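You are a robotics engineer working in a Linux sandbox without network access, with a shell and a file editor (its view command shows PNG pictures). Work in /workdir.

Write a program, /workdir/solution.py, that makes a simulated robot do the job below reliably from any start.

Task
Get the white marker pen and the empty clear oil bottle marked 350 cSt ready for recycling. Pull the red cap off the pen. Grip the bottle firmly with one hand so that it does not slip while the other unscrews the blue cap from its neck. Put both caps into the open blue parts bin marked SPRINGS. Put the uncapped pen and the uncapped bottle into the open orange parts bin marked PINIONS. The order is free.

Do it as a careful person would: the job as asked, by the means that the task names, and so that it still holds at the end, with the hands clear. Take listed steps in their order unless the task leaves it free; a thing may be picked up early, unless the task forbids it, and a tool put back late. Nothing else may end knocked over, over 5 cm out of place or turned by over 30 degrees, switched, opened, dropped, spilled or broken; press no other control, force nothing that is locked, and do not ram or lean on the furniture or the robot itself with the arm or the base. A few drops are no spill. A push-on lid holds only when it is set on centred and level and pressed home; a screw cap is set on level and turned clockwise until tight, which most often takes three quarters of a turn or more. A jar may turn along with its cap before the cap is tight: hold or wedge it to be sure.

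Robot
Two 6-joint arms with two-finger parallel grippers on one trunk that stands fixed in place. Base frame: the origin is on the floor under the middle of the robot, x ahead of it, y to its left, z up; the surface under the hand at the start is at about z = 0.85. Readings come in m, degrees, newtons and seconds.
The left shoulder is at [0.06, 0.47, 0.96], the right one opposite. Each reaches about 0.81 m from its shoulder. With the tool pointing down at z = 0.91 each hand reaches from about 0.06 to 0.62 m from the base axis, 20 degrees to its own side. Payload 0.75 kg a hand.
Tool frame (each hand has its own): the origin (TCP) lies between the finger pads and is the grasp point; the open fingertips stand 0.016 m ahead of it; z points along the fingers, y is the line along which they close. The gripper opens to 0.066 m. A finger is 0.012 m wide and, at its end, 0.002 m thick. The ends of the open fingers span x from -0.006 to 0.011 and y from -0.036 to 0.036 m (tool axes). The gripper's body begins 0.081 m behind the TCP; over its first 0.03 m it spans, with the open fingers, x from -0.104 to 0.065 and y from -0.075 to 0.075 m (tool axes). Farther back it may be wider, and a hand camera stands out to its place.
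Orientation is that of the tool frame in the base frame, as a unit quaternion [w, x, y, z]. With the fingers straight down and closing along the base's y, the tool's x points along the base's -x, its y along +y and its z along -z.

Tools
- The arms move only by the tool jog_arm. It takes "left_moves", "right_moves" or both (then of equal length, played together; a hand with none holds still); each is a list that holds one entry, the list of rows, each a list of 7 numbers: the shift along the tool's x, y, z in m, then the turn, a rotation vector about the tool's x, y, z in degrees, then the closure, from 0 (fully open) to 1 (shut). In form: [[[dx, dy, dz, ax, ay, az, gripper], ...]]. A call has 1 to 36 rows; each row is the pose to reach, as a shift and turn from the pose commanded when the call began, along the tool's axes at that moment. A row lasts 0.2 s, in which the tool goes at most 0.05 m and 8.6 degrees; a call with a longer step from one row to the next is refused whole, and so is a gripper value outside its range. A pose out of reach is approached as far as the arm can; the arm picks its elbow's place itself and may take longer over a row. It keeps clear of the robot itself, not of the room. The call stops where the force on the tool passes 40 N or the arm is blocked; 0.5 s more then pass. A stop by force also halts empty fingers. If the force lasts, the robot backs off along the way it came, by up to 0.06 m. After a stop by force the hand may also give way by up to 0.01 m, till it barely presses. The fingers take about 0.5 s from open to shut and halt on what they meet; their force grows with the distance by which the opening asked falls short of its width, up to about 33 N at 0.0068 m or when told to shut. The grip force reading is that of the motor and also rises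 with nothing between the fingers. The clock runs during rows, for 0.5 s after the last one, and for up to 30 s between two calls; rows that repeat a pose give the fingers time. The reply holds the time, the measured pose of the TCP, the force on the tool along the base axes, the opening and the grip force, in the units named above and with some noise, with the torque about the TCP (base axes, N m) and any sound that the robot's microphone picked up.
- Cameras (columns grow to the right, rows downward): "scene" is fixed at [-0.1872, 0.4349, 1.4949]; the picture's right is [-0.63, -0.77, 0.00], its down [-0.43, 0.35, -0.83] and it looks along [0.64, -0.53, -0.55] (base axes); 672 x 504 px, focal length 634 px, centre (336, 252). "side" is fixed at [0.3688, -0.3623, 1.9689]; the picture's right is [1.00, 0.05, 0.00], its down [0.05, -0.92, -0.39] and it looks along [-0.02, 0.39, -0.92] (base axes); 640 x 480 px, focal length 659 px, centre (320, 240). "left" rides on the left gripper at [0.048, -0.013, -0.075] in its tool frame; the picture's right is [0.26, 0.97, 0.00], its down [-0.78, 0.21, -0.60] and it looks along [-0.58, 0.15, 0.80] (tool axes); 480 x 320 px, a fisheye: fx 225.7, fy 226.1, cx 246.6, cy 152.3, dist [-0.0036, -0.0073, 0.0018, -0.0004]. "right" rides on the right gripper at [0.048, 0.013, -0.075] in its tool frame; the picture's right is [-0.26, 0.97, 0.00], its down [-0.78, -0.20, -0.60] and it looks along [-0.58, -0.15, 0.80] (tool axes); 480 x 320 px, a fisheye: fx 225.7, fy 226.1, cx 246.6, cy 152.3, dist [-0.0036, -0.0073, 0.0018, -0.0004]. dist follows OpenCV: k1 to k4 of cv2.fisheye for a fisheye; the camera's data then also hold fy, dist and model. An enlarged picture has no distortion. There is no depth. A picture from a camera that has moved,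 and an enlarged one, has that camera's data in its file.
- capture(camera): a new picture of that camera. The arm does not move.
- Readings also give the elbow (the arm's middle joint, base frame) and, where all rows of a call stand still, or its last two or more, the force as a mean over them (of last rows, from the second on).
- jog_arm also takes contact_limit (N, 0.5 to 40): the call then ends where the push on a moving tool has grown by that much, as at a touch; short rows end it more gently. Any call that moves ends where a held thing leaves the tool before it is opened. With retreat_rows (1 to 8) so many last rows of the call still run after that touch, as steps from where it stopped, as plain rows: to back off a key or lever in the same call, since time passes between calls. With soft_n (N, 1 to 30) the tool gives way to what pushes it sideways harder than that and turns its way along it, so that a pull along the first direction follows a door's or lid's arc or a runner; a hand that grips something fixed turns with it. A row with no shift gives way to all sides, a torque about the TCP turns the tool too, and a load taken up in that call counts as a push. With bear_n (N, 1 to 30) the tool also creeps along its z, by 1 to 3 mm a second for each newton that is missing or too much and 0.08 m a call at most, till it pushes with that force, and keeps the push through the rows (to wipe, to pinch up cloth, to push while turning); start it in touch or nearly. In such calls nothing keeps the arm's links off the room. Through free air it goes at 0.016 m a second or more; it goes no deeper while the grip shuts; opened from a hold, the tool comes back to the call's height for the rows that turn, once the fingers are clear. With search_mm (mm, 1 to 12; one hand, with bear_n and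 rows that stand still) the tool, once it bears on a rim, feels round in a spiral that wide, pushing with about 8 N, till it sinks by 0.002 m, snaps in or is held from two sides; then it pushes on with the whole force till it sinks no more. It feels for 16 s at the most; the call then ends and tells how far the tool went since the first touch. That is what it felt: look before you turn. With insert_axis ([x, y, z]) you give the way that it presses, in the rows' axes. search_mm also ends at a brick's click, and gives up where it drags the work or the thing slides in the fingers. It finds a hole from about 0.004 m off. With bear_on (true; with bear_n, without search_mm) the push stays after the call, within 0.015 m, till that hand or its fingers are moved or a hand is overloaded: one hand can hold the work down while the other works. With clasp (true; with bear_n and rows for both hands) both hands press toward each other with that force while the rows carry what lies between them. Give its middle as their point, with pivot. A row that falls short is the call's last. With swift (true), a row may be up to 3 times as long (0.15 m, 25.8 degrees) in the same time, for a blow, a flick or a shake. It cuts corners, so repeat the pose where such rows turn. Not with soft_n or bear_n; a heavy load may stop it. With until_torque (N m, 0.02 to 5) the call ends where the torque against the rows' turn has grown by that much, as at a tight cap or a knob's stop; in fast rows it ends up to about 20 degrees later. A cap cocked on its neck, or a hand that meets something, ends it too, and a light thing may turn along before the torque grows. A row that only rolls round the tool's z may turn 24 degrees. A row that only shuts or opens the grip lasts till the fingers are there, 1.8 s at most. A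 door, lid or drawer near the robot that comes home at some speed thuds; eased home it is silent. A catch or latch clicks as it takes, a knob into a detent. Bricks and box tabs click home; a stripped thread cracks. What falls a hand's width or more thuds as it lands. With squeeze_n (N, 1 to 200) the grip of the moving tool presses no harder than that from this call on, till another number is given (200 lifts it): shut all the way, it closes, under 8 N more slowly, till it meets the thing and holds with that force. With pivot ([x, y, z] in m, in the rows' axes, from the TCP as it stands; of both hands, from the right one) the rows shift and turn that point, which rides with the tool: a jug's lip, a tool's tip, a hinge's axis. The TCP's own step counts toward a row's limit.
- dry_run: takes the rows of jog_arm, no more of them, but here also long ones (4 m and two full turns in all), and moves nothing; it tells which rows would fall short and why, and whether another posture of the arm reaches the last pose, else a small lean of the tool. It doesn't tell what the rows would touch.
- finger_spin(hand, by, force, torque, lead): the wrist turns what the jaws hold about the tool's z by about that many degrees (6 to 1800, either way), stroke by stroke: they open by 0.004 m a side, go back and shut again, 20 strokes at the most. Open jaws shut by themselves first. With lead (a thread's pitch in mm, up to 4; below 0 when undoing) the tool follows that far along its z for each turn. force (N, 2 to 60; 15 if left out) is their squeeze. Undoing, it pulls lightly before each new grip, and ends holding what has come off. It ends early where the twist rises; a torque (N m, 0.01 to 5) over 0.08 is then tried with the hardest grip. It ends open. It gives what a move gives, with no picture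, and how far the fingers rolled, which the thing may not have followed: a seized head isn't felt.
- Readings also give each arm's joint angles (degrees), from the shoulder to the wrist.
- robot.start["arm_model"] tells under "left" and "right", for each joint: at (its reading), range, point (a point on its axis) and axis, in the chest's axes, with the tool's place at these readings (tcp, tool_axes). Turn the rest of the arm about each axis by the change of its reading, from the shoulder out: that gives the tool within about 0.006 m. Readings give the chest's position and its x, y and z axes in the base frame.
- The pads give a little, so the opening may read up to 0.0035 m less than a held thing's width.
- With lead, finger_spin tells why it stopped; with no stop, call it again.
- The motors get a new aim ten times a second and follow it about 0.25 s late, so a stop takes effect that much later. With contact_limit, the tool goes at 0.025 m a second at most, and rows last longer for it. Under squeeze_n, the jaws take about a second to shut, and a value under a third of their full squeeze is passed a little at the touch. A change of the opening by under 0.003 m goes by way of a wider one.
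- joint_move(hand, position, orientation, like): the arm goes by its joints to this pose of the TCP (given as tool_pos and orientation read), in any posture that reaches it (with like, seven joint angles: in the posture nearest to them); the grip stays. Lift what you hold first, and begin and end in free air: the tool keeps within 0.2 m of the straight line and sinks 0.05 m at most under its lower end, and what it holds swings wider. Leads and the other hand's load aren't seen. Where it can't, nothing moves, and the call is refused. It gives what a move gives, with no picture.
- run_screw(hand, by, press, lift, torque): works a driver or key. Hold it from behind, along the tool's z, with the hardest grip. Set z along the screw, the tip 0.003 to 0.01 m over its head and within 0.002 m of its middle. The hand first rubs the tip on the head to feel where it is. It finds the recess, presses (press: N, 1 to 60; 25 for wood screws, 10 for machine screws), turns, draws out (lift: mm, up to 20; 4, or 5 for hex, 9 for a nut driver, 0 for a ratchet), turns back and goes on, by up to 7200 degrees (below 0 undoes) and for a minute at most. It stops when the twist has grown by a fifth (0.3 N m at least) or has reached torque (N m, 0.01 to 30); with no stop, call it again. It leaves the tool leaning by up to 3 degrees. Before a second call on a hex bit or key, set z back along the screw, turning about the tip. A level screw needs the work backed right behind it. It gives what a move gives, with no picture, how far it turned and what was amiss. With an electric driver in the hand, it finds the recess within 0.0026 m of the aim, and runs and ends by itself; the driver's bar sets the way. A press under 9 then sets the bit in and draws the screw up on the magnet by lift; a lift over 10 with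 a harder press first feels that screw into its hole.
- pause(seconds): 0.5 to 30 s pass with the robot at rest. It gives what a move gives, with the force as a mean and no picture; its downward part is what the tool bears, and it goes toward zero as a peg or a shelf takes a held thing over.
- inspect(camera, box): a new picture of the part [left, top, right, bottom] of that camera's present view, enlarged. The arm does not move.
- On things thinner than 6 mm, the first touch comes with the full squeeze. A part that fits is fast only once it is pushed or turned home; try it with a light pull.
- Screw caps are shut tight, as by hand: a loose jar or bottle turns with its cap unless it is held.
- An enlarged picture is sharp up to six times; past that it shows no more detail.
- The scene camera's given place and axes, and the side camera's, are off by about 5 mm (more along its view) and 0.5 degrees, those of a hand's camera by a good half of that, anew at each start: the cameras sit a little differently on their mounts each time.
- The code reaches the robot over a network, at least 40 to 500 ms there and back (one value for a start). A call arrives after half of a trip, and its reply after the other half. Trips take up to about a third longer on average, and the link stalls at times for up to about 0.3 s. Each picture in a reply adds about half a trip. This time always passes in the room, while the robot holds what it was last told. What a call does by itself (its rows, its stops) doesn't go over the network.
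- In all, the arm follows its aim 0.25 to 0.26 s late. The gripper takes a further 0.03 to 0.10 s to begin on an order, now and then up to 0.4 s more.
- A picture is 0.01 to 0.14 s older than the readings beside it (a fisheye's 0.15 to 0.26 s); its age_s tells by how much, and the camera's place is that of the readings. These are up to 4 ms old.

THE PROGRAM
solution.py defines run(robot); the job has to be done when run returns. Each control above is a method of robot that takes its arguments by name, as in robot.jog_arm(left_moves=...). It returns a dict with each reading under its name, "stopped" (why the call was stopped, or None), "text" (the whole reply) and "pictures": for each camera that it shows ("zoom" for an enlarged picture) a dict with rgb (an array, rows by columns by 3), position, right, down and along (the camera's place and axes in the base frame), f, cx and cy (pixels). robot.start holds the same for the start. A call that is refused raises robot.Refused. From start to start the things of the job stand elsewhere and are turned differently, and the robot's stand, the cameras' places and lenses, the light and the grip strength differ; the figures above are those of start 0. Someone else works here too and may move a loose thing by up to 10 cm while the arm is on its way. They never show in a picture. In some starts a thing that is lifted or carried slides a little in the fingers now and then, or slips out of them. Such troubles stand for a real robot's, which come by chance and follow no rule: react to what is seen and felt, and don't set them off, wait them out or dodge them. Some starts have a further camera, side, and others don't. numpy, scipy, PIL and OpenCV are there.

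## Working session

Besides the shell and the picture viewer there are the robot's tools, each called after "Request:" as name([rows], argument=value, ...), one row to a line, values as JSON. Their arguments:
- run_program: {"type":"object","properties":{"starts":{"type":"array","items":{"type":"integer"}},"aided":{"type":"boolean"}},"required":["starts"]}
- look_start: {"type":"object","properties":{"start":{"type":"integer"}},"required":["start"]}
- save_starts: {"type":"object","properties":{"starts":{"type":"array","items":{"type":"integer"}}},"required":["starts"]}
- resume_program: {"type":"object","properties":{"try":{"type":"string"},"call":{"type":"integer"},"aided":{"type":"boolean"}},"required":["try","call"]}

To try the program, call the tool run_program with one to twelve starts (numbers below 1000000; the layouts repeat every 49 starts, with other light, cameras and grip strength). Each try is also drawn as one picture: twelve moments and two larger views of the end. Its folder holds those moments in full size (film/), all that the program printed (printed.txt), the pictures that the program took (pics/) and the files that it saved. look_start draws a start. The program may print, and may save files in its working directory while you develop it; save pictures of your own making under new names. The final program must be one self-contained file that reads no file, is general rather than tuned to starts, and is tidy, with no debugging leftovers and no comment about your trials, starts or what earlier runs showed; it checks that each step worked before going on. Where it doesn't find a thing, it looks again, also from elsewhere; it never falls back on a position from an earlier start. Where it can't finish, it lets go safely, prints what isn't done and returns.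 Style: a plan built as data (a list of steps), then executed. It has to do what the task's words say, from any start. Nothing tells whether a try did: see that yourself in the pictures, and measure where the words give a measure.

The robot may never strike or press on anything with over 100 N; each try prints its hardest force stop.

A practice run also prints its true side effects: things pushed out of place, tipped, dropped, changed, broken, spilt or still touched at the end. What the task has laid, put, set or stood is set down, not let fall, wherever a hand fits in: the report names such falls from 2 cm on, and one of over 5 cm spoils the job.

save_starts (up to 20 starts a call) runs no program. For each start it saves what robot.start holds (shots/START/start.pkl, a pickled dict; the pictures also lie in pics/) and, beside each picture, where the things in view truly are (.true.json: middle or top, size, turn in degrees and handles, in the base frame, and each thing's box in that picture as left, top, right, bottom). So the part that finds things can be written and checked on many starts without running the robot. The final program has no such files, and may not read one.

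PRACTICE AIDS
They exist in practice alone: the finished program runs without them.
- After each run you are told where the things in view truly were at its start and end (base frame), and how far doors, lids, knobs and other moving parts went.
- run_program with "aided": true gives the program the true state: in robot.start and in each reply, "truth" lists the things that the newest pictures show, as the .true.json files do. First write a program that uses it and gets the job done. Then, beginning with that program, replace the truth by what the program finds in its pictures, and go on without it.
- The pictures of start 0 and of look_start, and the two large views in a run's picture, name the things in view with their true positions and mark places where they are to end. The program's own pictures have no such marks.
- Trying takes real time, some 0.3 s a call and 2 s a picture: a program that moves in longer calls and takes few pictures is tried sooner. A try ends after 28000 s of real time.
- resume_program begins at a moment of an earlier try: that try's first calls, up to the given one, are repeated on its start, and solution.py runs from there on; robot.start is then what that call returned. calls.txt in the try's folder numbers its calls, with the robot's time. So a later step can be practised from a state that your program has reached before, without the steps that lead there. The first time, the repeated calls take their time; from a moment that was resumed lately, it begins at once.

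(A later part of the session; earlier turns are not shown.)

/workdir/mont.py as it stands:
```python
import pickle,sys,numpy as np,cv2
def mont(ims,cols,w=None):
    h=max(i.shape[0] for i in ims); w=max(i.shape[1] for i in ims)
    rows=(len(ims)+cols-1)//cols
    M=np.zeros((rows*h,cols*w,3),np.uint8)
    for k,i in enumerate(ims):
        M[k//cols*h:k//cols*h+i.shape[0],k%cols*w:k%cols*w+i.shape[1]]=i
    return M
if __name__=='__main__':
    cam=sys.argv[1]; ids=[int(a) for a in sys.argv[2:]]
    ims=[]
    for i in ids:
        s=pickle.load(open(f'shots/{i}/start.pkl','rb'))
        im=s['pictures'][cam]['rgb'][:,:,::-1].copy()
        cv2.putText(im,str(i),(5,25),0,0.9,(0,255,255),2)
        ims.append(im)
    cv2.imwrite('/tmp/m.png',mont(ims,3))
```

```bash
cd /workdir && ls runs/017_start0 && sed -n 1,400p runs/017_start0/log.txt | cut -c1-170 | tail -n 175
```

```text
calls.txt
events.pkl
film
film.png
log.pkl
log.txt
ov
pics
printed.txt
solution.py
65 stow>release>check>confirm>look left 
   seen pen err pen[ 0 -2  4]
66 stow>release>check>confirm>look scene 
   seen blue bin,orange bin,red cap,pen[0 0 2] err pen[-1 -3  1] err red cap[-3 -6  0]
67 stow>release>check>confirm>look side 
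   seen orange bin,red cap,pen,bottle,blue bin err pen[-1 -3  0] err red cap[-3 -6  0] err bottle[ 2 -1  0]
68 stow>release>check>confirm>look right 
   seen  err pen[-1 -3  1]
69 stow>release>glide L3 p[437 105 876] F[ 4 -4  7] w13.0 t116
70 stow>release>glide L3 p[437 107 874] F[ 3 -4  4] w13.0 t117
71 stow>release>jaws L3 p[437 108 874] F[-1  0  0] w22.0 t119
72 stow>release>glide L4 p[435 109 891] F[ -2   3 -10] w22.0 t121
   TRUE pen at [438 105 862] -58.0 90
   off [ -2   2 -14] 1.5deg
73 stow>release>glide L4 p[437 105 951] F[-2  1 -9] w22.0 t122
74 stow>look left 
   seen orange bin,pen[5 0 1] err pen[-1 -2  5]
75 uncap>locate>look scene 
   seen blue bin,orange bin,red cap,pen err pen[-1 -2  3] err red cap[-3 -6  0]
76 uncap>locate>look side 
   seen blue bin,orange bin,red cap,pen err pen[-1 -2  3] err red cap[-3 -6  0]
   PLAN pick left bottle 2.49 1s
   PLAN meeting bottle right 2.75 4s
77 uncap>fetch>take>travel L22 p[ 471  301 1087] F[18 -1  1] w62.0 t135
78 uncap>fetch>take>travel L10 p[496 318 929] F[-19  -1   4] w62.0 t138
79 uncap>fetch>take>confirm>look left 
   seen orange bin,bottle tool[ 0  1 -3] err bottle[-1 -1  0]
80 uncap>fetch>take>glide L3 p[482 285 913] F[19  2 -9] w62.0 t140
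81 uncap>fetch>take>glide L3 p[483 285 921] F[14  0 -8] w62.0 t141
82 uncap>fetch>take>confirm>look left 
   seen orange bin,bottle err bottle[-1 -1  0]
83 uncap>fetch>take>glide L3 p[480 268 920] F[18  1 -8] w62.0 t143
84 uncap>fetch>take>glide L3 p[476 257 918] F[17  1 -8] w62.0 t145
85 uncap>fetch>take>shut>jaws L3 p[476 257 919] F[9 1 0] w34.8 t146
86 uncap>fetch>glide L3 p[476 257 947] F[14 -1 -8] w34.8 t148
87 uncap>fetch>check_load>look left 
   seen bottle err bottle[ 0  0 -1]
   PLAN meeting bottle right 2.73 4s
88 uncap>travel L22 p[ 416   45 1004] F[ 14 -21   3] w34.8 t158
89 uncap>travel L2 p[ 411   30 1004] F[ 12 -20   3] w34.8 t159
90 uncap>glide L3 p[ 409   29 1004] F[ 12 -20   2] w34.8 t161
91 uncap>check_load>look left 
   seen bottle err bottle[-4 -3 -2]
92 uncap>take>travel R16 p[ 429  -65 1025] F[-14  -9   0] w51.7 t165
93 uncap>take>confirm>look right 
   seen blue bin,orange bin,pen,bottle tool[ 1 -3  1] err pen[-2 -3  3] err bottle[-3 -4  1]
94 uncap>take>glide R3 p[ 421  -33 1027] F[-14 -11   1] w51.7 t168
95 uncap>take>confirm>look right 
   seen orange bin,pen,bottle err pen[-2 -3  3] err bottle[-3 -5  2]
96 uncap>take>glide R3 p[ 421  -16 1021] F[-13 -11   0] w51.7 t170
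97 uncap>take>glide R3 p[ 420  -14 1022] F[-11 -11  -1] w51.7 t171
98 uncap>take>glide R3 p[ 418   -5 1019] F[-14 -11   1] w51.7 t173
99 uncap>take>shut>jaws R3 p[ 418   -5 1019] F[-10  -8   1] w24.3 t174
100 uncap>unscrew>shove L3 p[ 400   36 1004] F[ 11 -30   6] w34.8 R3 p[ 410    2 1018] F[-8  4  0] w24.3 t176
101 uncap>unscrew>shove R22 p[ 413    1 1016] F[-4  4  1] w24.3 t181
102 uncap>unscrew>shove L3 p[ 406   34 1009] F[-12  24 -12] w34.8 R3 p[ 420   -3 1019] F[-6 -5  0] w24.3 t182
103 uncap>unscrew>jaws R3 p[ 420   -3 1018] F[ 1 -2  2] w52.2 t184
104 uncap>unscrew R22 p[ 420   -3 1018] F[-1 -1  2] w52.2 t189
105 uncap>unscrew R4 p[ 420   -3 1018] F[-2 -1  1] w52.2 t191
106 uncap>unscrew>confirm>look right 
   seen orange bin,pen,bottle[-2  0  0] err pen[-2 -3  3] err bottle[-2 -9  2]
107 uncap>unscrew>glide R3 p[ 419   -9 1016] F[ 1  3 -8] w52.2 t193
108 uncap>unscrew>glide R3 p[ 421   -7 1026] F[ 3  2 -7] w52.2 t194
109 uncap>unscrew>glide R3 p[ 419   -6 1027] F[19 12 -2] w52.2 t196
110 uncap>unscrew>shut>jaws R3 p[ 419   -7 1028] F[12  7  0] w24.3 t198
111 uncap>unscrew>shove L3 p[ 399   35 1011] F[ 10 -29   9] w34.8 R3 p[ 411   -2 1025] F[13 20 -1] w24.3 t199
112 uncap>unscrew>shove R22 p[ 417   -8 1028] F[10  8  0] w24.0 t204
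113 uncap>pull>shove L4 p[402  83 985] F[ 10 -17   1] w34.8 R4 p[ 423  -42 1048] F[16 12 -2] w24.0 t206
114 uncap>check_load>look left 
   seen pen,bottle[-2  0  0] tool[ 0  4 -3] err pen[-2 -2  3] err bottle[-2 -5  1] err blue cap[-3 -4  0]
115 uncap>check_load>look right 
   seen blue cap[-2  0 -3] err bottle[-2 -5  1] err blue cap[-1 -4  3]
116 stow>locate>look scene 
   seen blue bin,orange bin,red cap,pen err pen[-2 -2  2] err red cap[-3 -6  0] err bottle[-2 -5  0] err blue cap[-1 -4  3]
117 stow>locate>look side 
   seen orange bin,red cap,pen,bottle,blue bin err pen[-2 -2  2] err red cap[-3 -6 -1] err bottle[-2 -5  1] err blue cap[-1 -3  3]
   PLAN release blue cap blue bin 2.27 2s
118 stow>release>make_way>travel L4 p[ 399   88 1036] F[  0   1 -10] w34.8 t212
119 stow>release>travel R21 p[ 314 -126  940] F[13 16  0] w24.0 t218
120 stow>release>check>confirm>look right 
   seen blue bin,red cap MISSING blue cap tool[-1  1 -2] err red cap[-3 -6  0] err bottle[-2 -4  1] err blue cap[-2 -5  1]
121 stow>release>check>confirm>look scene 
   seen blue bin,orange bin,red cap,pen err pen[-2 -2  2] err red cap[-3 -6  0] err bottle[-2 -4  0] err blue cap[-2 -5  1]
122 stow>release>check>confirm>look side 
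   seen blue bin,orange bin,pen,bottle err pen[-2 -2  2] err bottle[-2 -3  0] err blue cap[-2 -5  1]
123 stow>release>check>confirm>look left 
   seen bottle err bottle[-2 -4  1] err blue cap[-2 -5  1]
   FIND blue cap True 1s at [-7  0 -8] z[-0.6  0.  -0.8] ev 0.16 moved [ -5   0 -14]  err bottle[-2 -4  1] err blue cap[ 4 -3 13]
## stow blue cap: the blue cap has slid in the fingers
124 stow>locate>look scene 
   seen blue bin,orange bin,red cap,pen err pen[-2 -2  2] err red cap[-3 -6  0] err bottle[-2 -4  1] err blue cap[ 4 -3 12]
125 stow>locate>look side 
   seen orange bin,pen,bottle err pen[-2 -2  2] err bottle[-3 -4  0] err blue cap[ 4 -3 12]
   PLAN release blue cap blue bin -1.19 0s
   PLAN release blue cap blue bin -1.21 0s
   PLAN release blue cap -1.35 0s
## stow blue cap: no room to set the blue cap down
126 stow>locate>look scene 
   seen blue bin,orange bin,red cap,pen err pen[-1 -2  2] err red cap[-3 -6  0] err bottle[-3 -4  0] err blue cap[ 4 -3 12]
127 stow>locate>look side 
   seen orange bin,pen,bottle err pen[-1 -3  2] err bottle[-2 -3  0] err blue cap[ 4 -3 12]
   PLAN release blue cap blue bin -1.25 0s
   PLAN release blue cap blue bin -1.21 0s
   PLAN release blue cap -1.29 0s
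## stow blue cap: no room to set the blue cap down
128 stow>locate>look scene 
   seen blue bin,orange bin,red cap,pen err pen[-1 -2  2] err red cap[-3 -6  0] err bottle[-2 -3 -1] err blue cap[ 4 -3 12]
129 stow>locate>look side 
   seen orange bin,pen,bottle err pen[-1 -3  2] err bottle[-2 -3 -1] err blue cap[ 4 -3 12]
   PLAN release blue cap blue bin -1.21 0s
   PLAN release blue cap blue bin -1.22 0s
   PLAN release blue cap -1.33 0s
## stow blue cap: no room to set the blue cap down
130 stow>locate>look scene 
   seen blue bin,orange bin,red cap,pen err pen[-1 -2  2] err red cap[-3 -6  0] err bottle[-2 -3 -1] err blue cap[ 4 -3 12]
131 stow>locate>look side 
   seen orange bin,pen,bottle err pen[-1 -3  1] err bottle[-2 -4 -1] err blue cap[ 5 -3 12]
   PLAN release blue cap blue bin -1.22 0s
   PLAN release blue cap blue bin -1.22 0s
   PLAN release blue cap -3.38 0s
## stow blue cap: no room to set the blue cap down
132 stow>locate>look scene 
   seen blue bin,orange bin,red cap,pen err pen[-1 -3  2] err red cap[-3 -6  0] err bottle[-2 -4 -2] err blue cap[ 5 -3 12]
133 stow>locate>look side 
   seen orange bin,pen,bottle err pen[-1 -3  1] err bottle[-3 -4 -2] err blue cap[ 5 -3 11]
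   PLAN release blue cap blue bin -1.22 0s
   PLAN release blue cap blue bin -1.23 0s
   PLAN release blue cap -1.35 0s
## stow blue cap: no room to set the blue cap down
   PLAN release blue cap -1.32 0s
134 stow>locate>look scene 
   seen blue bin,orange bin,red cap,pen err pen[-1 -3  1] err red cap[-3 -6  0] err bottle[-2 -4 -2] err blue cap[ 5 -3 11]
135 stow>locate>look side 
   seen orange bin,pen,bottle err pen[-1 -3  1] err bottle[-3 -4 -2] err blue cap[ 5 -3 11]
   PLAN release bottle orange bin 1.88 3s
136 stow>release>make_way>travel R4 p[ 312 -127  984] F[ 7  6 -4] w24.0 t235
137 stow>release>travel L15 p[414 106 960] F[-13  12  -4] w34.8 t239
138 stow>release>check>confirm>look left 
   seen orange bin,bottle err bottle[-4 -3  1] err blue cap[ 2 -4 13]
139 stow>release>glide L3 p[414 104 932] F[ 4 -4  6] w34.8 t241
140 stow>release>check>confirm>look left 
   seen orange bin,bottle err bottle[-3 -3  2] err blue cap[ 2 -4 14]
141 stow>release>glide L3 p[413 104 897] F[ 3 -5  6] w34.8 t243
142 stow>release>check>confirm>look left 
   seen orange bin,bottle err bottle[-2 -2  2] err blue cap[ 2 -5 13]
143 stow>release>glide L3 p[414 102 890] F[ 3 -5 11] w34.8 t246
144 stow>release>glide L3 p[413 103 888] F[ 12 -10  18] w34.8 t247
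145 stow>release>glide L3 p[412 105 885] F[-7  8  9] w34.8 t248
   TRUE pen at [441 102 862] -57.0 90
   TRUE bin at [429 110 875] 121.0
146 stow>release>jaws L3 p[412 105 885] F[ 4 -4  2] w43.7 t251
   TRUE pen at [450  87 863] 123.0 90
147 stow>release>glide L3 p[409 105 902] F[-11  11  -5] w43.7 t253
   TRUE bottle at [429 110 873] -60.0 90
   off [ -3   1 -12] 1.8deg
148 stow>release>glide L4 p[412 106 945] F[ -1   2 -10] w43.7 t254
   off [  0   2 -14] 1.4deg
149 stow>look left 
   seen orange bin,bottle tool[-1  2  0] err bottle[-5  0  3] err blue cap[ 2 -5 13]
150 park>travel L22 p[ 378  548 1110] F[-11  -3 -11] w43.7 t260
151 park>travel L3 p[ 375  588 1126] F[-12  -6 -13] w43.7 t262
152 look scene 
   seen blue bin,orange bin,red cap,bottle[-1 -1 -3] err red cap[-3 -6  0] err bottle[-6 -1  0] err blue cap[ 2 -5 13]
153 look side 
   seen blue bin,orange bin,bottle err bottle[-5 -1  0] err blue cap[ 2 -5 13]
154 look scene 
   seen blue bin,orange bin,red cap,bottle err red cap[-3 -6  0] err bottle[-5 -1  0] err blue cap[ 2 -5 13]
155 look side 
   seen blue bin,orange bin,bottle err bottle[-4 -1  0] err blue cap[ 2 -5 13]
156 look scene 
   seen blue bin,orange bin,red cap,bottle err red cap[-3 -6  0] err bottle[-4 -1  0] err blue cap[ 2 -5 13]
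157 look side 
   seen blue bin,orange bin,bottle err bottle[-4 -1  0] err blue cap[ 2 -5 13]
## Not done: stow blue cap in the blue bin
END real 832s
```

View /workdir/runs/017_start0/ov/120_right.jpg

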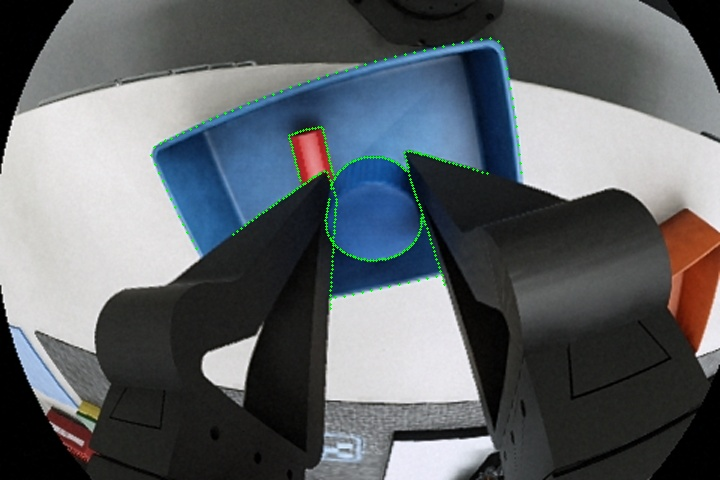

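```bash
cd /workdir && head -n 128 runs/017_start0/log.txt | cut -c1-150 | sed -e 's/ err red cap\[[^]]*\]//; s/ err bottle\[[^]]*\]//' ; ls runs/017_start0/ov | tr '\n' ' '; cat m.py; head -5 runs/017_start0/calls.txt
```

```text
   seen 
   seen 
   seen 
   seen 
   FIND blue bin True 1s at [ 332 -149  875] z[ 0. -0.  1.] ev 0.44  
   FIND orange bin True 1s at [428 113 875] z[ 0. -0.  1.] ev 0.45  
   FIND pen True 0s at [516 -64 859] z[-0. -1.  0.] ev 0.48   err pen[ 6 -5  1]
   FIND bottle True 2s at [485 254 905] z[ 0. -0.  1.] ev 0.34  
1 uncap>locate>look scene 
   TRUE pen at [510 -59 858] 0.0 90
   TRUE bin at [ 332 -145  875] 18.0
   TRUE bin at [425 115 875] 121.0
   TRUE bottle at [479 254 905] -52.0 0
   seen blue bin,orange bin,pen,bottle err pen[ 6 -6  0]
2 uncap>locate>look side 
   seen blue bin,orange bin,pen,bottle err pen[ 5 -6  0]
   PLAN pick right pen 2.69 0s
   PLAN meeting pen right 3.29 2s
3 uncap>fetch>take>make_way>park>travel L12 p[ 376  585 1115] F[-12  -4  -9] w66.0 t11
4 uncap>fetch>take>travel R17 p[ 513 -160  912] F[-19 -10   0] w33.0 t16
5 uncap>fetch>take>confirm>look right 
   seen blue bin[-4  0  0],pen[-3 -1  0] tool[  1 -13   0] err pen[ 2 -7  0]
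6 uncap>fetch>take>glide R3 p[ 511 -133  892] F[2 1 6] w33.0 t18
   off [ 1 -3 -1] 0.4deg
7 uncap>fetch>take>confirm>look right 
   seen blue bin,pen tool[-2  0 -2] err pen[ 1 -8  0]
8 uncap>fetch>take>glide R3 p[ 510 -125  874] F[-17 -10   2] w33.0 t20
9 uncap>fetch>take>glide R3 p[ 510 -120  874] F[12  5  0] w33.0 t21
10 uncap>fetch>take>glide R3 p[ 508 -122  870] F[16  9 -3] w33.0 t22
11 uncap>fetch>take>glide R3 p[ 511 -122  876] F[-4 -1 -8] w33.0 t24
12 uncap>fetch>take>glide R3 p[ 511 -118  872] F[8 4 3] w33.0 t25
13 uncap>fetch>take>glide R3 p[ 511 -116  876] F[-18 -10   0] w33.0 t27
14 uncap>fetch>take>glide R3 p[ 511 -115  870] F[3 3 6] w33.0 t28
   off [1 2 2] 0.7deg
15 uncap>fetch>take>shut>jaws R3 p[ 510 -115  870] F[-16  -8   3] w15.8 t30
16 uncap>fetch>glide R4 p[ 509 -117  881] F[ 0  0 -9] w15.8 t31
17 uncap>fetch>glide R3 p[ 510 -115  903] F[20 11 -4] w15.8 t33
   off [0 0 3] 0.6deg
18 uncap>fetch>check_load>look right 
   seen blue bin,pen[-3  0 -2] err pen[ 1 -8  2]
   PLAN meeting pen right 3.27 2s
19 uncap>travel R11 p[399 -58 976] F[-8 -8  0] w15.8 t39
20 uncap>glide R3 p[404 -56 961] F[-14 -11  -2] w15.8 t40
   off [ 1 -1 -2] 0.2deg
21 uncap>check_load>look right 
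   seen pen err pen[ 2 -6  1]
22 uncap>take>travel L22 p[ 353  258 1042] F[-8 13 -4] w33.0 t46
23 uncap>take>travel L19 p[326  -3 975] F[-3 14  2] w33.0 t51
24 uncap>take>confirm>look left 
   seen orange bin,bottle tool[-3 -4 -1] err pen[ 3 -8  0]
25 uncap>take>confirm>look scene 
   seen blue bin,bottle err pen[ 3 -8  0]
26 uncap>take>confirm>look side 
   seen orange bin,bottle err pen[ 3 -8  0]
27 uncap>take>confirm>look right 
   seen pen err pen[ 2 -6  2]
28 uncap>take>glide L4 p[368   6 963] F[-6 17  3] w33.0 t55
29 uncap>take>confirm>look left 
   seen orange bin,bottle err pen[ 3 -8  1]
30 uncap>take>confirm>look scene 
   seen blue bin,bottle err pen[ 3 -8  1]
31 uncap>take>confirm>look side 
   seen orange bin,bottle err pen[ 3 -8  1]
32 uncap>take>confirm>look right 
   seen pen err pen[ 2 -6  1]
33 uncap>take>glide L3 p[386   2 955] F[-8 17  3] w33.0 t59
34 uncap>take>glide L3 p[398  -1 953] F[-7 17  1] w33.0 t60
35 uncap>take>shut>jaws L3 p[399  -2 953] F[-6 18  3] w13.2 t62
36 uncap>pull>shove L4 p[396  35 940] F[  5 -17  -2] w13.2 R4 p[411 -94 944] F[14 12 -4] w15.8 HEARD pop t64
37 uncap>check_load>look left 
   seen pen[-3  0 -3],bottle err pen[ 0 -5  1]
38 uncap>check_load>look right 
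   seen blue bin,red cap tool[-2  0 -1] err pen[ 0 -5  1]
39 stow>locate>look scene 
   seen blue bin,bottle err pen[ 0 -5  1]
40 stow>locate>look side 
   seen blue bin,orange bin,pen,bottle err pen[ 0 -5  1]
   PLAN release red cap blue bin 2.30 1s
41 stow>release>make_way>travel L4 p[ 395   39 1000] F[ 0  0 -8] w13.2 t70
42 stow>release>travel R20 p[ 327 -153  959] F[-12 -10  -4] w15.8 t74
43 stow>release>check>confirm>look right 
   seen blue bin,red cap tool[-2  2  1] err pen[ 1 -5  1]
44 stow>release>glide R4 p[ 334 -154  923] F[1 2 5] w15.8 t77
45 stow>release>check>confirm>look right 
   seen blue bin,red cap err pen[ 1 -5  1]
46 stow>release>glide R3 p[ 333 -154  890] F[1 2 6] w15.8 t79
47 stow>release>check>confirm>look right 
   seen blue bin,red cap err pen[ 0 -5  1]
48 stow>release>glide R3 p[ 334 -155  877] F[2 2 6] w15.8 t81
49 stow>release>jaws R3 p[ 334 -155  876] F[3 3 5] w24.8 t83
50 stow>release>glide R4 p[ 333 -154  897] F[  1  -1 -10] w24.8 t84
   TRUE red cap at [ 334 -160  863] 102.0 90
   off [-1  0 -9] 1.5deg
51 stow>release>glide R4 p[ 334 -152  952] F[ 0  0 -8] w24.8 t86
52 stow>look right 
   seen blue bin,red cap err pen[ 0 -4  1]
53 stow>locate>look scene 
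   seen blue bin MISSING red cap err pen[ 0 -4  1]
54 stow>locate>look side 
   seen orange bin,pen,bottle err pen[ 1 -4  1]
55 stow>locate>look left 
   seen pen,bottle err pen[ 1 -3  2]
56 stow>locate>look right 
   seen blue bin,red cap err pen[ 1 -3  2]
   FIND red cap True 1s at [ 331 -166  865] z[1.  0.2 0.2] ev 0.40 moved [0 0 0]  err pen[ 1 -3  2]
   PLAN release pen orange bin 2.34 1s
57 stow>release>make_way>park>travel R14 p[ 381 -574 1133] F[-10   5 -10] w24.8 t95
58 stow>release>travel L22 p[ 413   75 1010] F[-10  18  -7] w13.2 t101
59 stow>release>travel L22 p[431 108 997] F[ 16 -14   2] w13.2 t106
60 stow>release>travel L4 p[432 109 946] F[-13  12  -4] w13.2 t108
61 stow>release>check>confirm>look left 
   seen orange bin,pen tool[-3  1 -4] err pen[ 1 -2  0]
62 stow>release>glide L3 p[435 104 920] F[ 4 -3  7] w13.2 t110
63 stow>release>check>confirm>look left 
   seen orange bin,pen err pen[ 0 -2  2]
64 stow>release>glide L3 p[434 104 884] F[ 2 -3  6] w13.2 t112
   off [-2 -1 -1] 0.6deg
65 stow>release>check>confirm>look left 
   seen pen err pen[ 0 -2  4]
66 stow>release>check>confirm>look scene 
   seen blue bin,orange bin,red cap,pen[0 0 2] err pen[-1 -3  1]
67 stow>release>check>confirm>look side 
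   seen orange bin,red cap,pen,bottle,blue bin err pen[-1 -3  0]
68 stow>release>check>confirm>look right 
   seen  err pen[-1 -3  1]
69 stow>release>glide L3 p[437 105 876] F[ 4 -4  7] w13.0 t116
70 stow>release>glide L3 p[437 107 874] F[ 3 -4  4] w13.0 t117
71 stow>release>jaws L3 p[437 108 874] F[-1  0  0] w22.0 t119
000_left.jpg 000_right.jpg 000_scene.jpg 000_side.jpg 001_scene.jpg 002_side.jpg 005_right.jpg 007_right.jpg 018_right.jpg 021_right.jpg 024_left.jpg 025_scene.jpg 026_side.jpg 027_right.jpg 029_left.jpg 030_scene.jpg 031_side.jpg 032_right.jpg 037_left.jpg 038_right.jpg 039_scene.jpg 040_side.jpg 043_right.jpg 045_right.jpg 047_right.jpg 052_right.jpg 053_scene.jpg 054_side.jpg 055_left.jpg 056_right.jpg 061_left.jpg 063_left.jpg 065_left.jpg 066_scene.jpg 067_side.jpg 068_right.jpg 074_left.jpg 075_scene.jpg 076_side.jpg 079_left.jpg 082_left.jpg 087_left.jpg 091_left.jpg 093_right.jpg 095_right.jpg 106_right.jpg 114_left.jpg 115_right.jpg 116_scene.jpg 117_side.jpg 120_right.jpg 121_scene.jpg 122_side.jpg 123_left.jpg 124_scene.jpg 125_side.jpg 126_scene.jpg 127_side.jpg 128_scene.jpg 129_side.jpg 130_scene.jpg 131_side.jpg 132_scene.jpg 133_side.jpg 134_scene.jpg 135_side.jpg 138_left.jpg 140_left.jpg 142_left.jpg 149_left.jpg 152_scene.jpg 153_side.jpg 154_scene.jpg 155_side.jpg 156_scene.jpg 157_side.jpg import sys,cv2,os
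from mont import mont
cols=int(sys.argv[1]); ims=[]
for f in sys.argv[2:]:
    im=cv2.imread(f); cv2.putText(im,os.path.basename(f)[:-4],(5,20),0,0.6,(0,255,255),2); ims.append(im)
cv2.imwrite('/tmp/m.png',mont(ims,cols))
1 4.8 s capture
2 5.6 s capture
3 11.2 s jog_arm
4 15.5 s jog_arm
5 15.8 s capture
```

```bash
cd /workdir && o=runs/017_start0/ov; python3 m.py 2 $o/024_left.jpg $o/029_left.jpg $o/032_right.jpg $o/037_left.jpg $o/065_left.jpg $o/142_left.jpg
```

```text
(no output)
```

View /tmp/m.png

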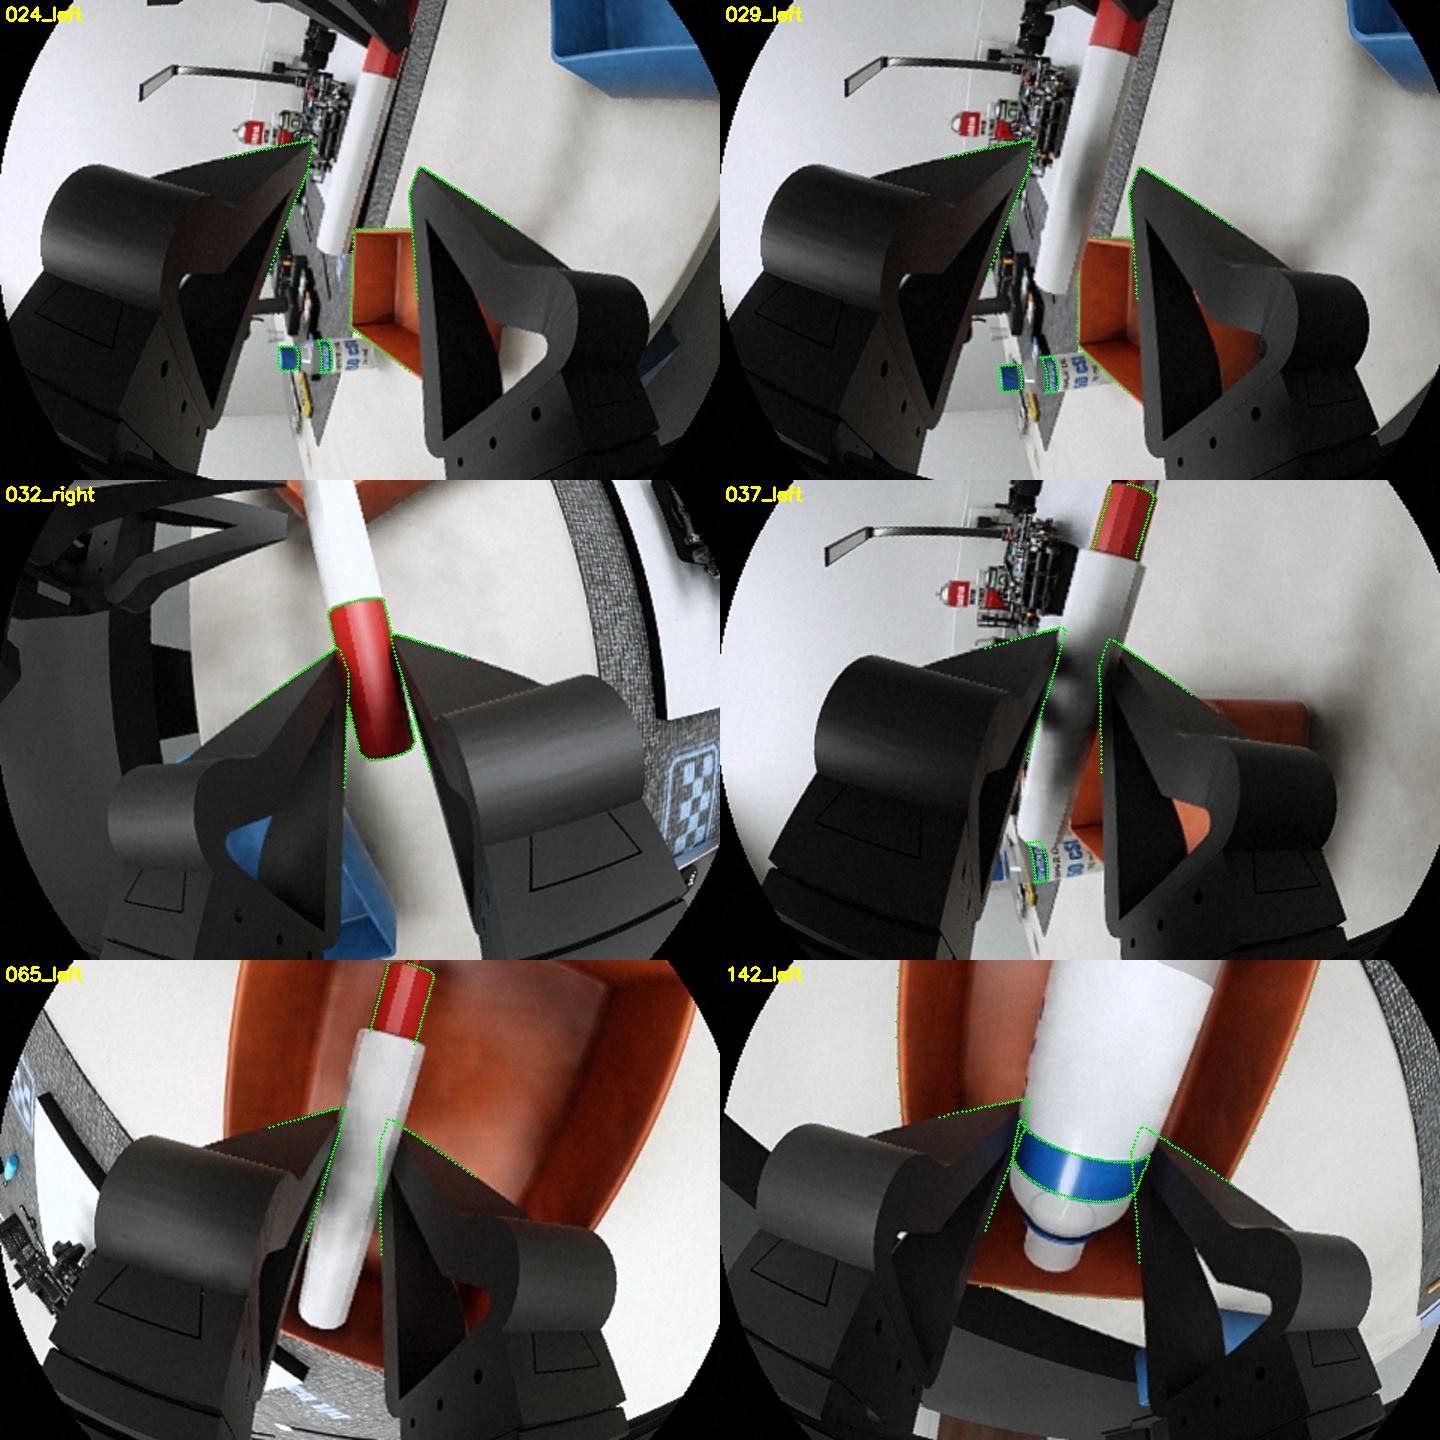

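```bash
cd /workdir && export OMP_NUM_THREADS=1 && cat dev/fric.py && cat > dev/lag.py <<'E'
import sys,pickle,glob,numpy as np
np.set_printoptions(precision=2,suppress=True,linewidth=200,floatmode='fixed',sign=' ')
log,lag=pickle.load(open(glob.glob(f'/workdir/runs/{sys.argv[1]}*/log.pkl')[0],'rb'))
D=180/np.pi
for n,h,a0,q0,rows,q1,pre,held in lag:
    if h==sys.argv[2] and int(sys.argv[3])<=n<=int(sys.argv[4]):
        print(n,'da',(rows[-1]-a0)*D,'dq',(q1-q0)*D,'lag',(rows[-1]-q1)*D)
E
python3 dev/lag.py 017 right 4 20; python3 dev/lag.py 017 left 77 90
```

```text
import pickle,sys; sys.path.insert(0,'dev')
from kin import *
np.set_printoptions(precision=2,suppress=True,linewidth=170)
JS=[0,1,3,4,5,6]
def jac(h,q):
    p,R=fk(h,q); J=[]
    for j in JS:
        p1,R1=fk(h,q+np.eye(7)[j]*1e-3); J.append(np.r_[p1-p,logm(R1@R.T)]/np.radians(1e-3))
    return np.array(J).T
def state(h,r):
    q=np.array(r[h+'_joint angles']); p=np.array(r[h+'_tool_pos']); R=q2R(r[h+'_orientation']); J=jac(h,q)
    return p,R,J,-J.T@np.r_[r[h+'_ft_force'],r[h+'_ft_torque']]
if __name__=='__main__':
  for run in sys.argv[1:]:
    log=[l for l in pickle.load(open(run+'/log.pkl','rb')) if 'clock' in l[2]]; A=[];B=[];T=[]
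    for k in range(1,len(log)):
        n,a,r=log[k]
        if n!='jog_arm' or r['stopped'] or 'right_moves' not in a: continue
        p0,R0,J,t0=state('right',log[k-1][2]); p1,R1,J1,t1=state('right',r); row=np.array(a['right_moves'][0][-1])
        dc=np.linalg.solve(J,np.r_[R0@row[:3],R0@np.radians(row[3:6])]); dm=np.linalg.solve(J,np.r_[p1-p0,logm(R1@R0.T)])
        A.append(dc-dm);B.append(t1-t0);T.append(t1)
        if np.linalg.norm(row[:3])>.004 or '006' in run: print('cmd',np.degrees(dc),'meas',np.degrees(dm),'tau',t1)
    A,B=np.array(A),np.array(B); kp=(B*B).sum(0)/(A*B).sum(0); print(run,'kp',kp,'resid deg',np.degrees((A-B/kp).std(0)),'max tau',np.abs(T).max(0))
4 da [ 58.40  31.11 -11.18  30.18 -32.45 137.55] dq [ 58.26  30.71 -10.12  28.91 -32.77 137.41] lag [ 0.07  0.39 -1.02  1.37  0.36  0.18]
6 da [ 2.32  2.15  1.80  3.13 -5.92  1.64] dq [ 2.06  1.95  1.56  3.07 -6.01  1.56] lag [ 0.04  0.48 -0.51  1.40  0.55  0.00]
8 da [ 0.79  1.86 -0.70  0.81 -1.95 -1.18] dq [ 0.38  2.29 -0.49  0.68 -1.07 -0.99] lag [ 0.11 -0.06 -0.51  1.61 -0.25 -0.54]
9 da [ 0.41 -1.33  0.84  0.12 -0.88  0.61] dq [ 0.49  0.08 -0.06  0.18 -0.89  0.49] lag [ 0.03 -1.47  0.39  1.55 -0.24 -0.43]
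10 da [-0.33 -0.51  0.37 -0.22  0.02 -0.68] dq [-0.02 -0.06  0.82  0.14 -0.41 -0.47] lag [-0.28 -1.91 -0.06  1.19  0.18 -0.65]
11 da [-0.12 -0.45 -1.15 -0.33  0.70  0.58] dq [-0.24 -0.02 -1.05 -0.23  1.16  0.10] lag [-0.16 -2.34 -0.16  1.09 -0.28 -0.17]
12 da [ 0.96  1.64  0.96  0.55 -1.98  0.02] dq [ 0.63 -0.08  1.15  0.40 -2.70 -0.22] lag [ 0.18 -0.62 -0.35  1.23  0.43  0.07]
13 da [ 0.03  0.82 -1.60 -0.45  1.31  0.24] dq [ 0.12  0.03 -1.05 -0.54  1.07  0.60] lag [ 0.08  0.17 -0.90  1.33  0.68 -0.29]
14 da [-0.36  0.79  0.60  0.69 -0.22 -0.76] dq [-0.04  0.71 -0.04  0.82 -0.12 -0.84] lag [-0.23  0.26 -0.27  1.20  0.58 -0.21]
15 da [ 0.00  0.00  0.00  0.00  0.00  0.00] dq [-0.07  0.21 -0.29 -0.10  0.58  0.24] lag [-0.16  0.05  0.02  1.30  0.00 -0.45]
16 da [ 0.00 -3.15 -2.48 -1.68  3.83  3.00] dq [-0.02 -0.28 -2.16 -1.72  3.65  2.98] lag [-0.15 -2.81 -0.30  1.34  0.18 -0.43]
17 da [ 0.07 -1.96  0.52  0.64  0.02 -0.78] dq [-0.00 -2.22  0.07  0.44  0.15 -0.82] lag [-0.08 -2.55  0.15  1.54  0.05 -0.40]
19 da [ 12.12 -14.66  15.66   1.55  -9.10   2.64] dq [ 12.06 -17.77  17.11   1.60  -9.53   2.36] lag [-0.27  0.50 -1.17  1.41  0.61 -0.31]
20 da [-0.45  2.21 -1.05  0.40  0.53 -0.49] dq [-0.37  2.51 -1.15  0.37  0.59 -0.36] lag [-0.36  0.20 -1.07  1.44  0.55 -0.44]
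78 da [ -45.76   19.90    7.79   63.59   36.72 -197.65] dq [ -45.72   18.14    7.76   63.78   36.61 -197.85] lag [ 0.04 -0.13 -0.24 -0.26 -0.07  0.33]
80 da [ 3.94 -2.65  5.87  2.14 -4.93 -2.66] dq [ 3.82 -0.36  4.93  2.12 -4.20 -2.44] lag [ 0.16 -2.33  0.73 -0.11 -0.91 -0.08]
81 da [-0.48 -1.39  0.24  0.02 -0.43  0.58] dq [ 0.03 -1.53  0.61  0.31 -0.90  0.58] lag [-0.35 -2.19  0.36 -0.40 -0.44 -0.08]
83 da [ 2.45 -0.29  1.24  1.56 -1.95 -1.49] dq [ 2.05  0.02  0.67  1.55 -1.60 -1.45] lag [ 0.05 -2.24  0.69 -0.23 -0.79 -0.18]
84 da [ 1.31 -0.41  1.08  0.83 -1.30  0.55] dq [ 1.36 -0.63  1.33  0.92 -1.63  0.12] lag [ 0.00 -2.03  0.44 -0.32 -0.45  0.25]
85 da [ 0.00  0.00  0.00  0.00  0.00  0.00] dq [ 0.01 -0.10  0.15  0.08 -0.11 -0.15] lag [-0.00 -1.92  0.29 -0.40 -0.35  0.40]
86 da [-0.00 -3.77 -0.09  0.16  1.00  3.65] dq [ 0.04 -3.59  0.02  0.05  0.65  3.62] lag [-0.05 -2.10  0.18 -0.29  0.01  0.43]
89 da [  58.14  -12.71  -17.17 -109.92  -36.10  126.91] dq [  57.90  -12.71  -17.67 -109.34  -35.60  126.42] lag [ 0.20 -1.92  0.57 -0.74 -0.52  0.71]
90 da [ 0.24  0.00  0.36 -0.28 -0.20  0.49] dq [ 0.44  0.00  0.24 -1.03  0.04  1.19] lag [-0.01 -1.93  0.69  0.01 -0.76  0.01]
```

```bash
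cd /workdir && export OMP_NUM_THREADS=1 && ls runs && cat > dev/lag2.py <<'E'
import sys,pickle,glob,numpy as np
np.set_printoptions(precision=2,suppress=True,linewidth=200,floatmode='fixed',sign=' ')
D=180/np.pi
for f in sorted(glob.glob('/workdir/runs/*/log.pkl')):
    if f.split('/')[3][:3]<sys.argv[1]: continue
    d=pickle.load(open(f,'rb'))
    if not isinstance(d,tuple) or not d[1] or len(d[1][0])!=8: continue
    for hand in('left','right'):
        R=[]
        for n,h,a0,q0,rows,q1,pre,held in d[1]:
            if h==hand and len(rows)>2 and 'shove' not in d[0][min(n,len(d[0]))-1][3]: R.append((np.sign(rows[-1]-rows[-3])*(abs(q1-q0)*D>.5)*(np.sign(rows[-1]-rows[-3])==np.sign(q1-q0)),(rows[-1]-q1)*D))
        if len(R)<6: continue
        s,l=np.array(R).transpose(1,0,2); o=''
        for j in range(6):
            p,m=l[s[:,j]>0,j],l[s[:,j]<0,j]
            o+=f' | c{(p.mean()+m.mean())/2:5.2f} w{(p.mean()-m.mean())/2:5.2f} s{np.r_[p-p.mean(),m-m.mean()].std():.2f}' if len(p) and len(m) else ' | -'+' '*18
        print(f.split('/')[3],hand[0],len(R),o)
E
python3 dev/lag2.py 0
```

```text
004_start2
005_start7
006_start2
007_start9
008_start2
009_start0
010_start0
011_start0
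012_start0
013_start0
014_start0
015_start0
016_start0
016_start1
017_start0
009_start0 l 8  | c 0.23 w-0.08 s0.30 | c-0.79 w 1.27 s0.07 | c 0.08 w 0.60 s0.11 | c 0.38 w 0.06 s0.16 | -                   | c 0.12 w-0.23 s0.20
009_start0 r 21  | c-0.28 w 0.25 s0.08 | c-1.27 w 1.23 s0.19 | c-0.30 w 0.30 s0.24 | c 1.17 w 0.13 s0.12 | c 0.09 w 0.15 s0.29 | c-0.37 w 0.22 s0.15
010_start0 r 73  | c-0.30 w 0.13 s0.07 | c-1.18 w 1.12 s0.21 | c-0.40 w 0.48 s0.21 | c 1.23 w 0.22 s0.21 | c 0.14 w 0.20 s0.25 | c-0.62 w 0.17 s0.23
011_start0 l 28  | c 0.12 w-0.03 s0.30 | c-0.76 w 1.19 s0.23 | c 0.18 w 0.65 s0.20 | c 0.01 w 0.23 s0.37 | c-0.18 w 0.27 s0.19 | c-0.11 w 0.13 s0.32
011_start0 r 27  | c-0.20 w 0.18 s0.10 | c-1.20 w 1.19 s0.21 | c-0.39 w 0.55 s0.36 | c 1.27 w 0.23 s0.42 | c 0.25 w 0.17 s0.25 | c-0.23 w 0.17 s0.31
012_start0 r 46  | -                   | c-1.26 w 0.84 s0.15 | c-0.38 w 0.71 s0.28 | c 1.03 w-0.25 s0.26 | -                   | c-0.07 w 0.34 s0.47
015_start0 l 9  | -                   | c-0.02 w 0.39 s0.15 | c 0.11 w 1.03 s0.05 | c-0.62 w-0.75 s0.33 | c-0.04 w 0.25 s0.16 | c-0.11 w 0.62 s0.25
015_start0 r 15  | -                   | -                   | c-0.63 w 0.47 s0.32 | c 1.12 w 0.25 s0.00 | c 0.20 w 0.01 s0.00 | c-0.27 w-0.02 s0.38
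017_start0 l 35  | c 0.12 w-0.01 s0.34 | c-0.78 w 1.15 s0.19 | c 0.03 w 0.56 s0.24 | c-0.10 w 0.05 s0.24 | c-0.21 w 0.29 s0.22 | c 0.03 w 0.20 s0.31
017_start0 r 36  | c-0.26 w 0.30 s0.11 | c-1.12 w 1.22 s0.18 | c-0.39 w 0.30 s0.29 | c 1.27 w 0.17 s0.22 | c 0.27 w 0.07 s0.36 | c-0.30 w 0.17 s0.26
```

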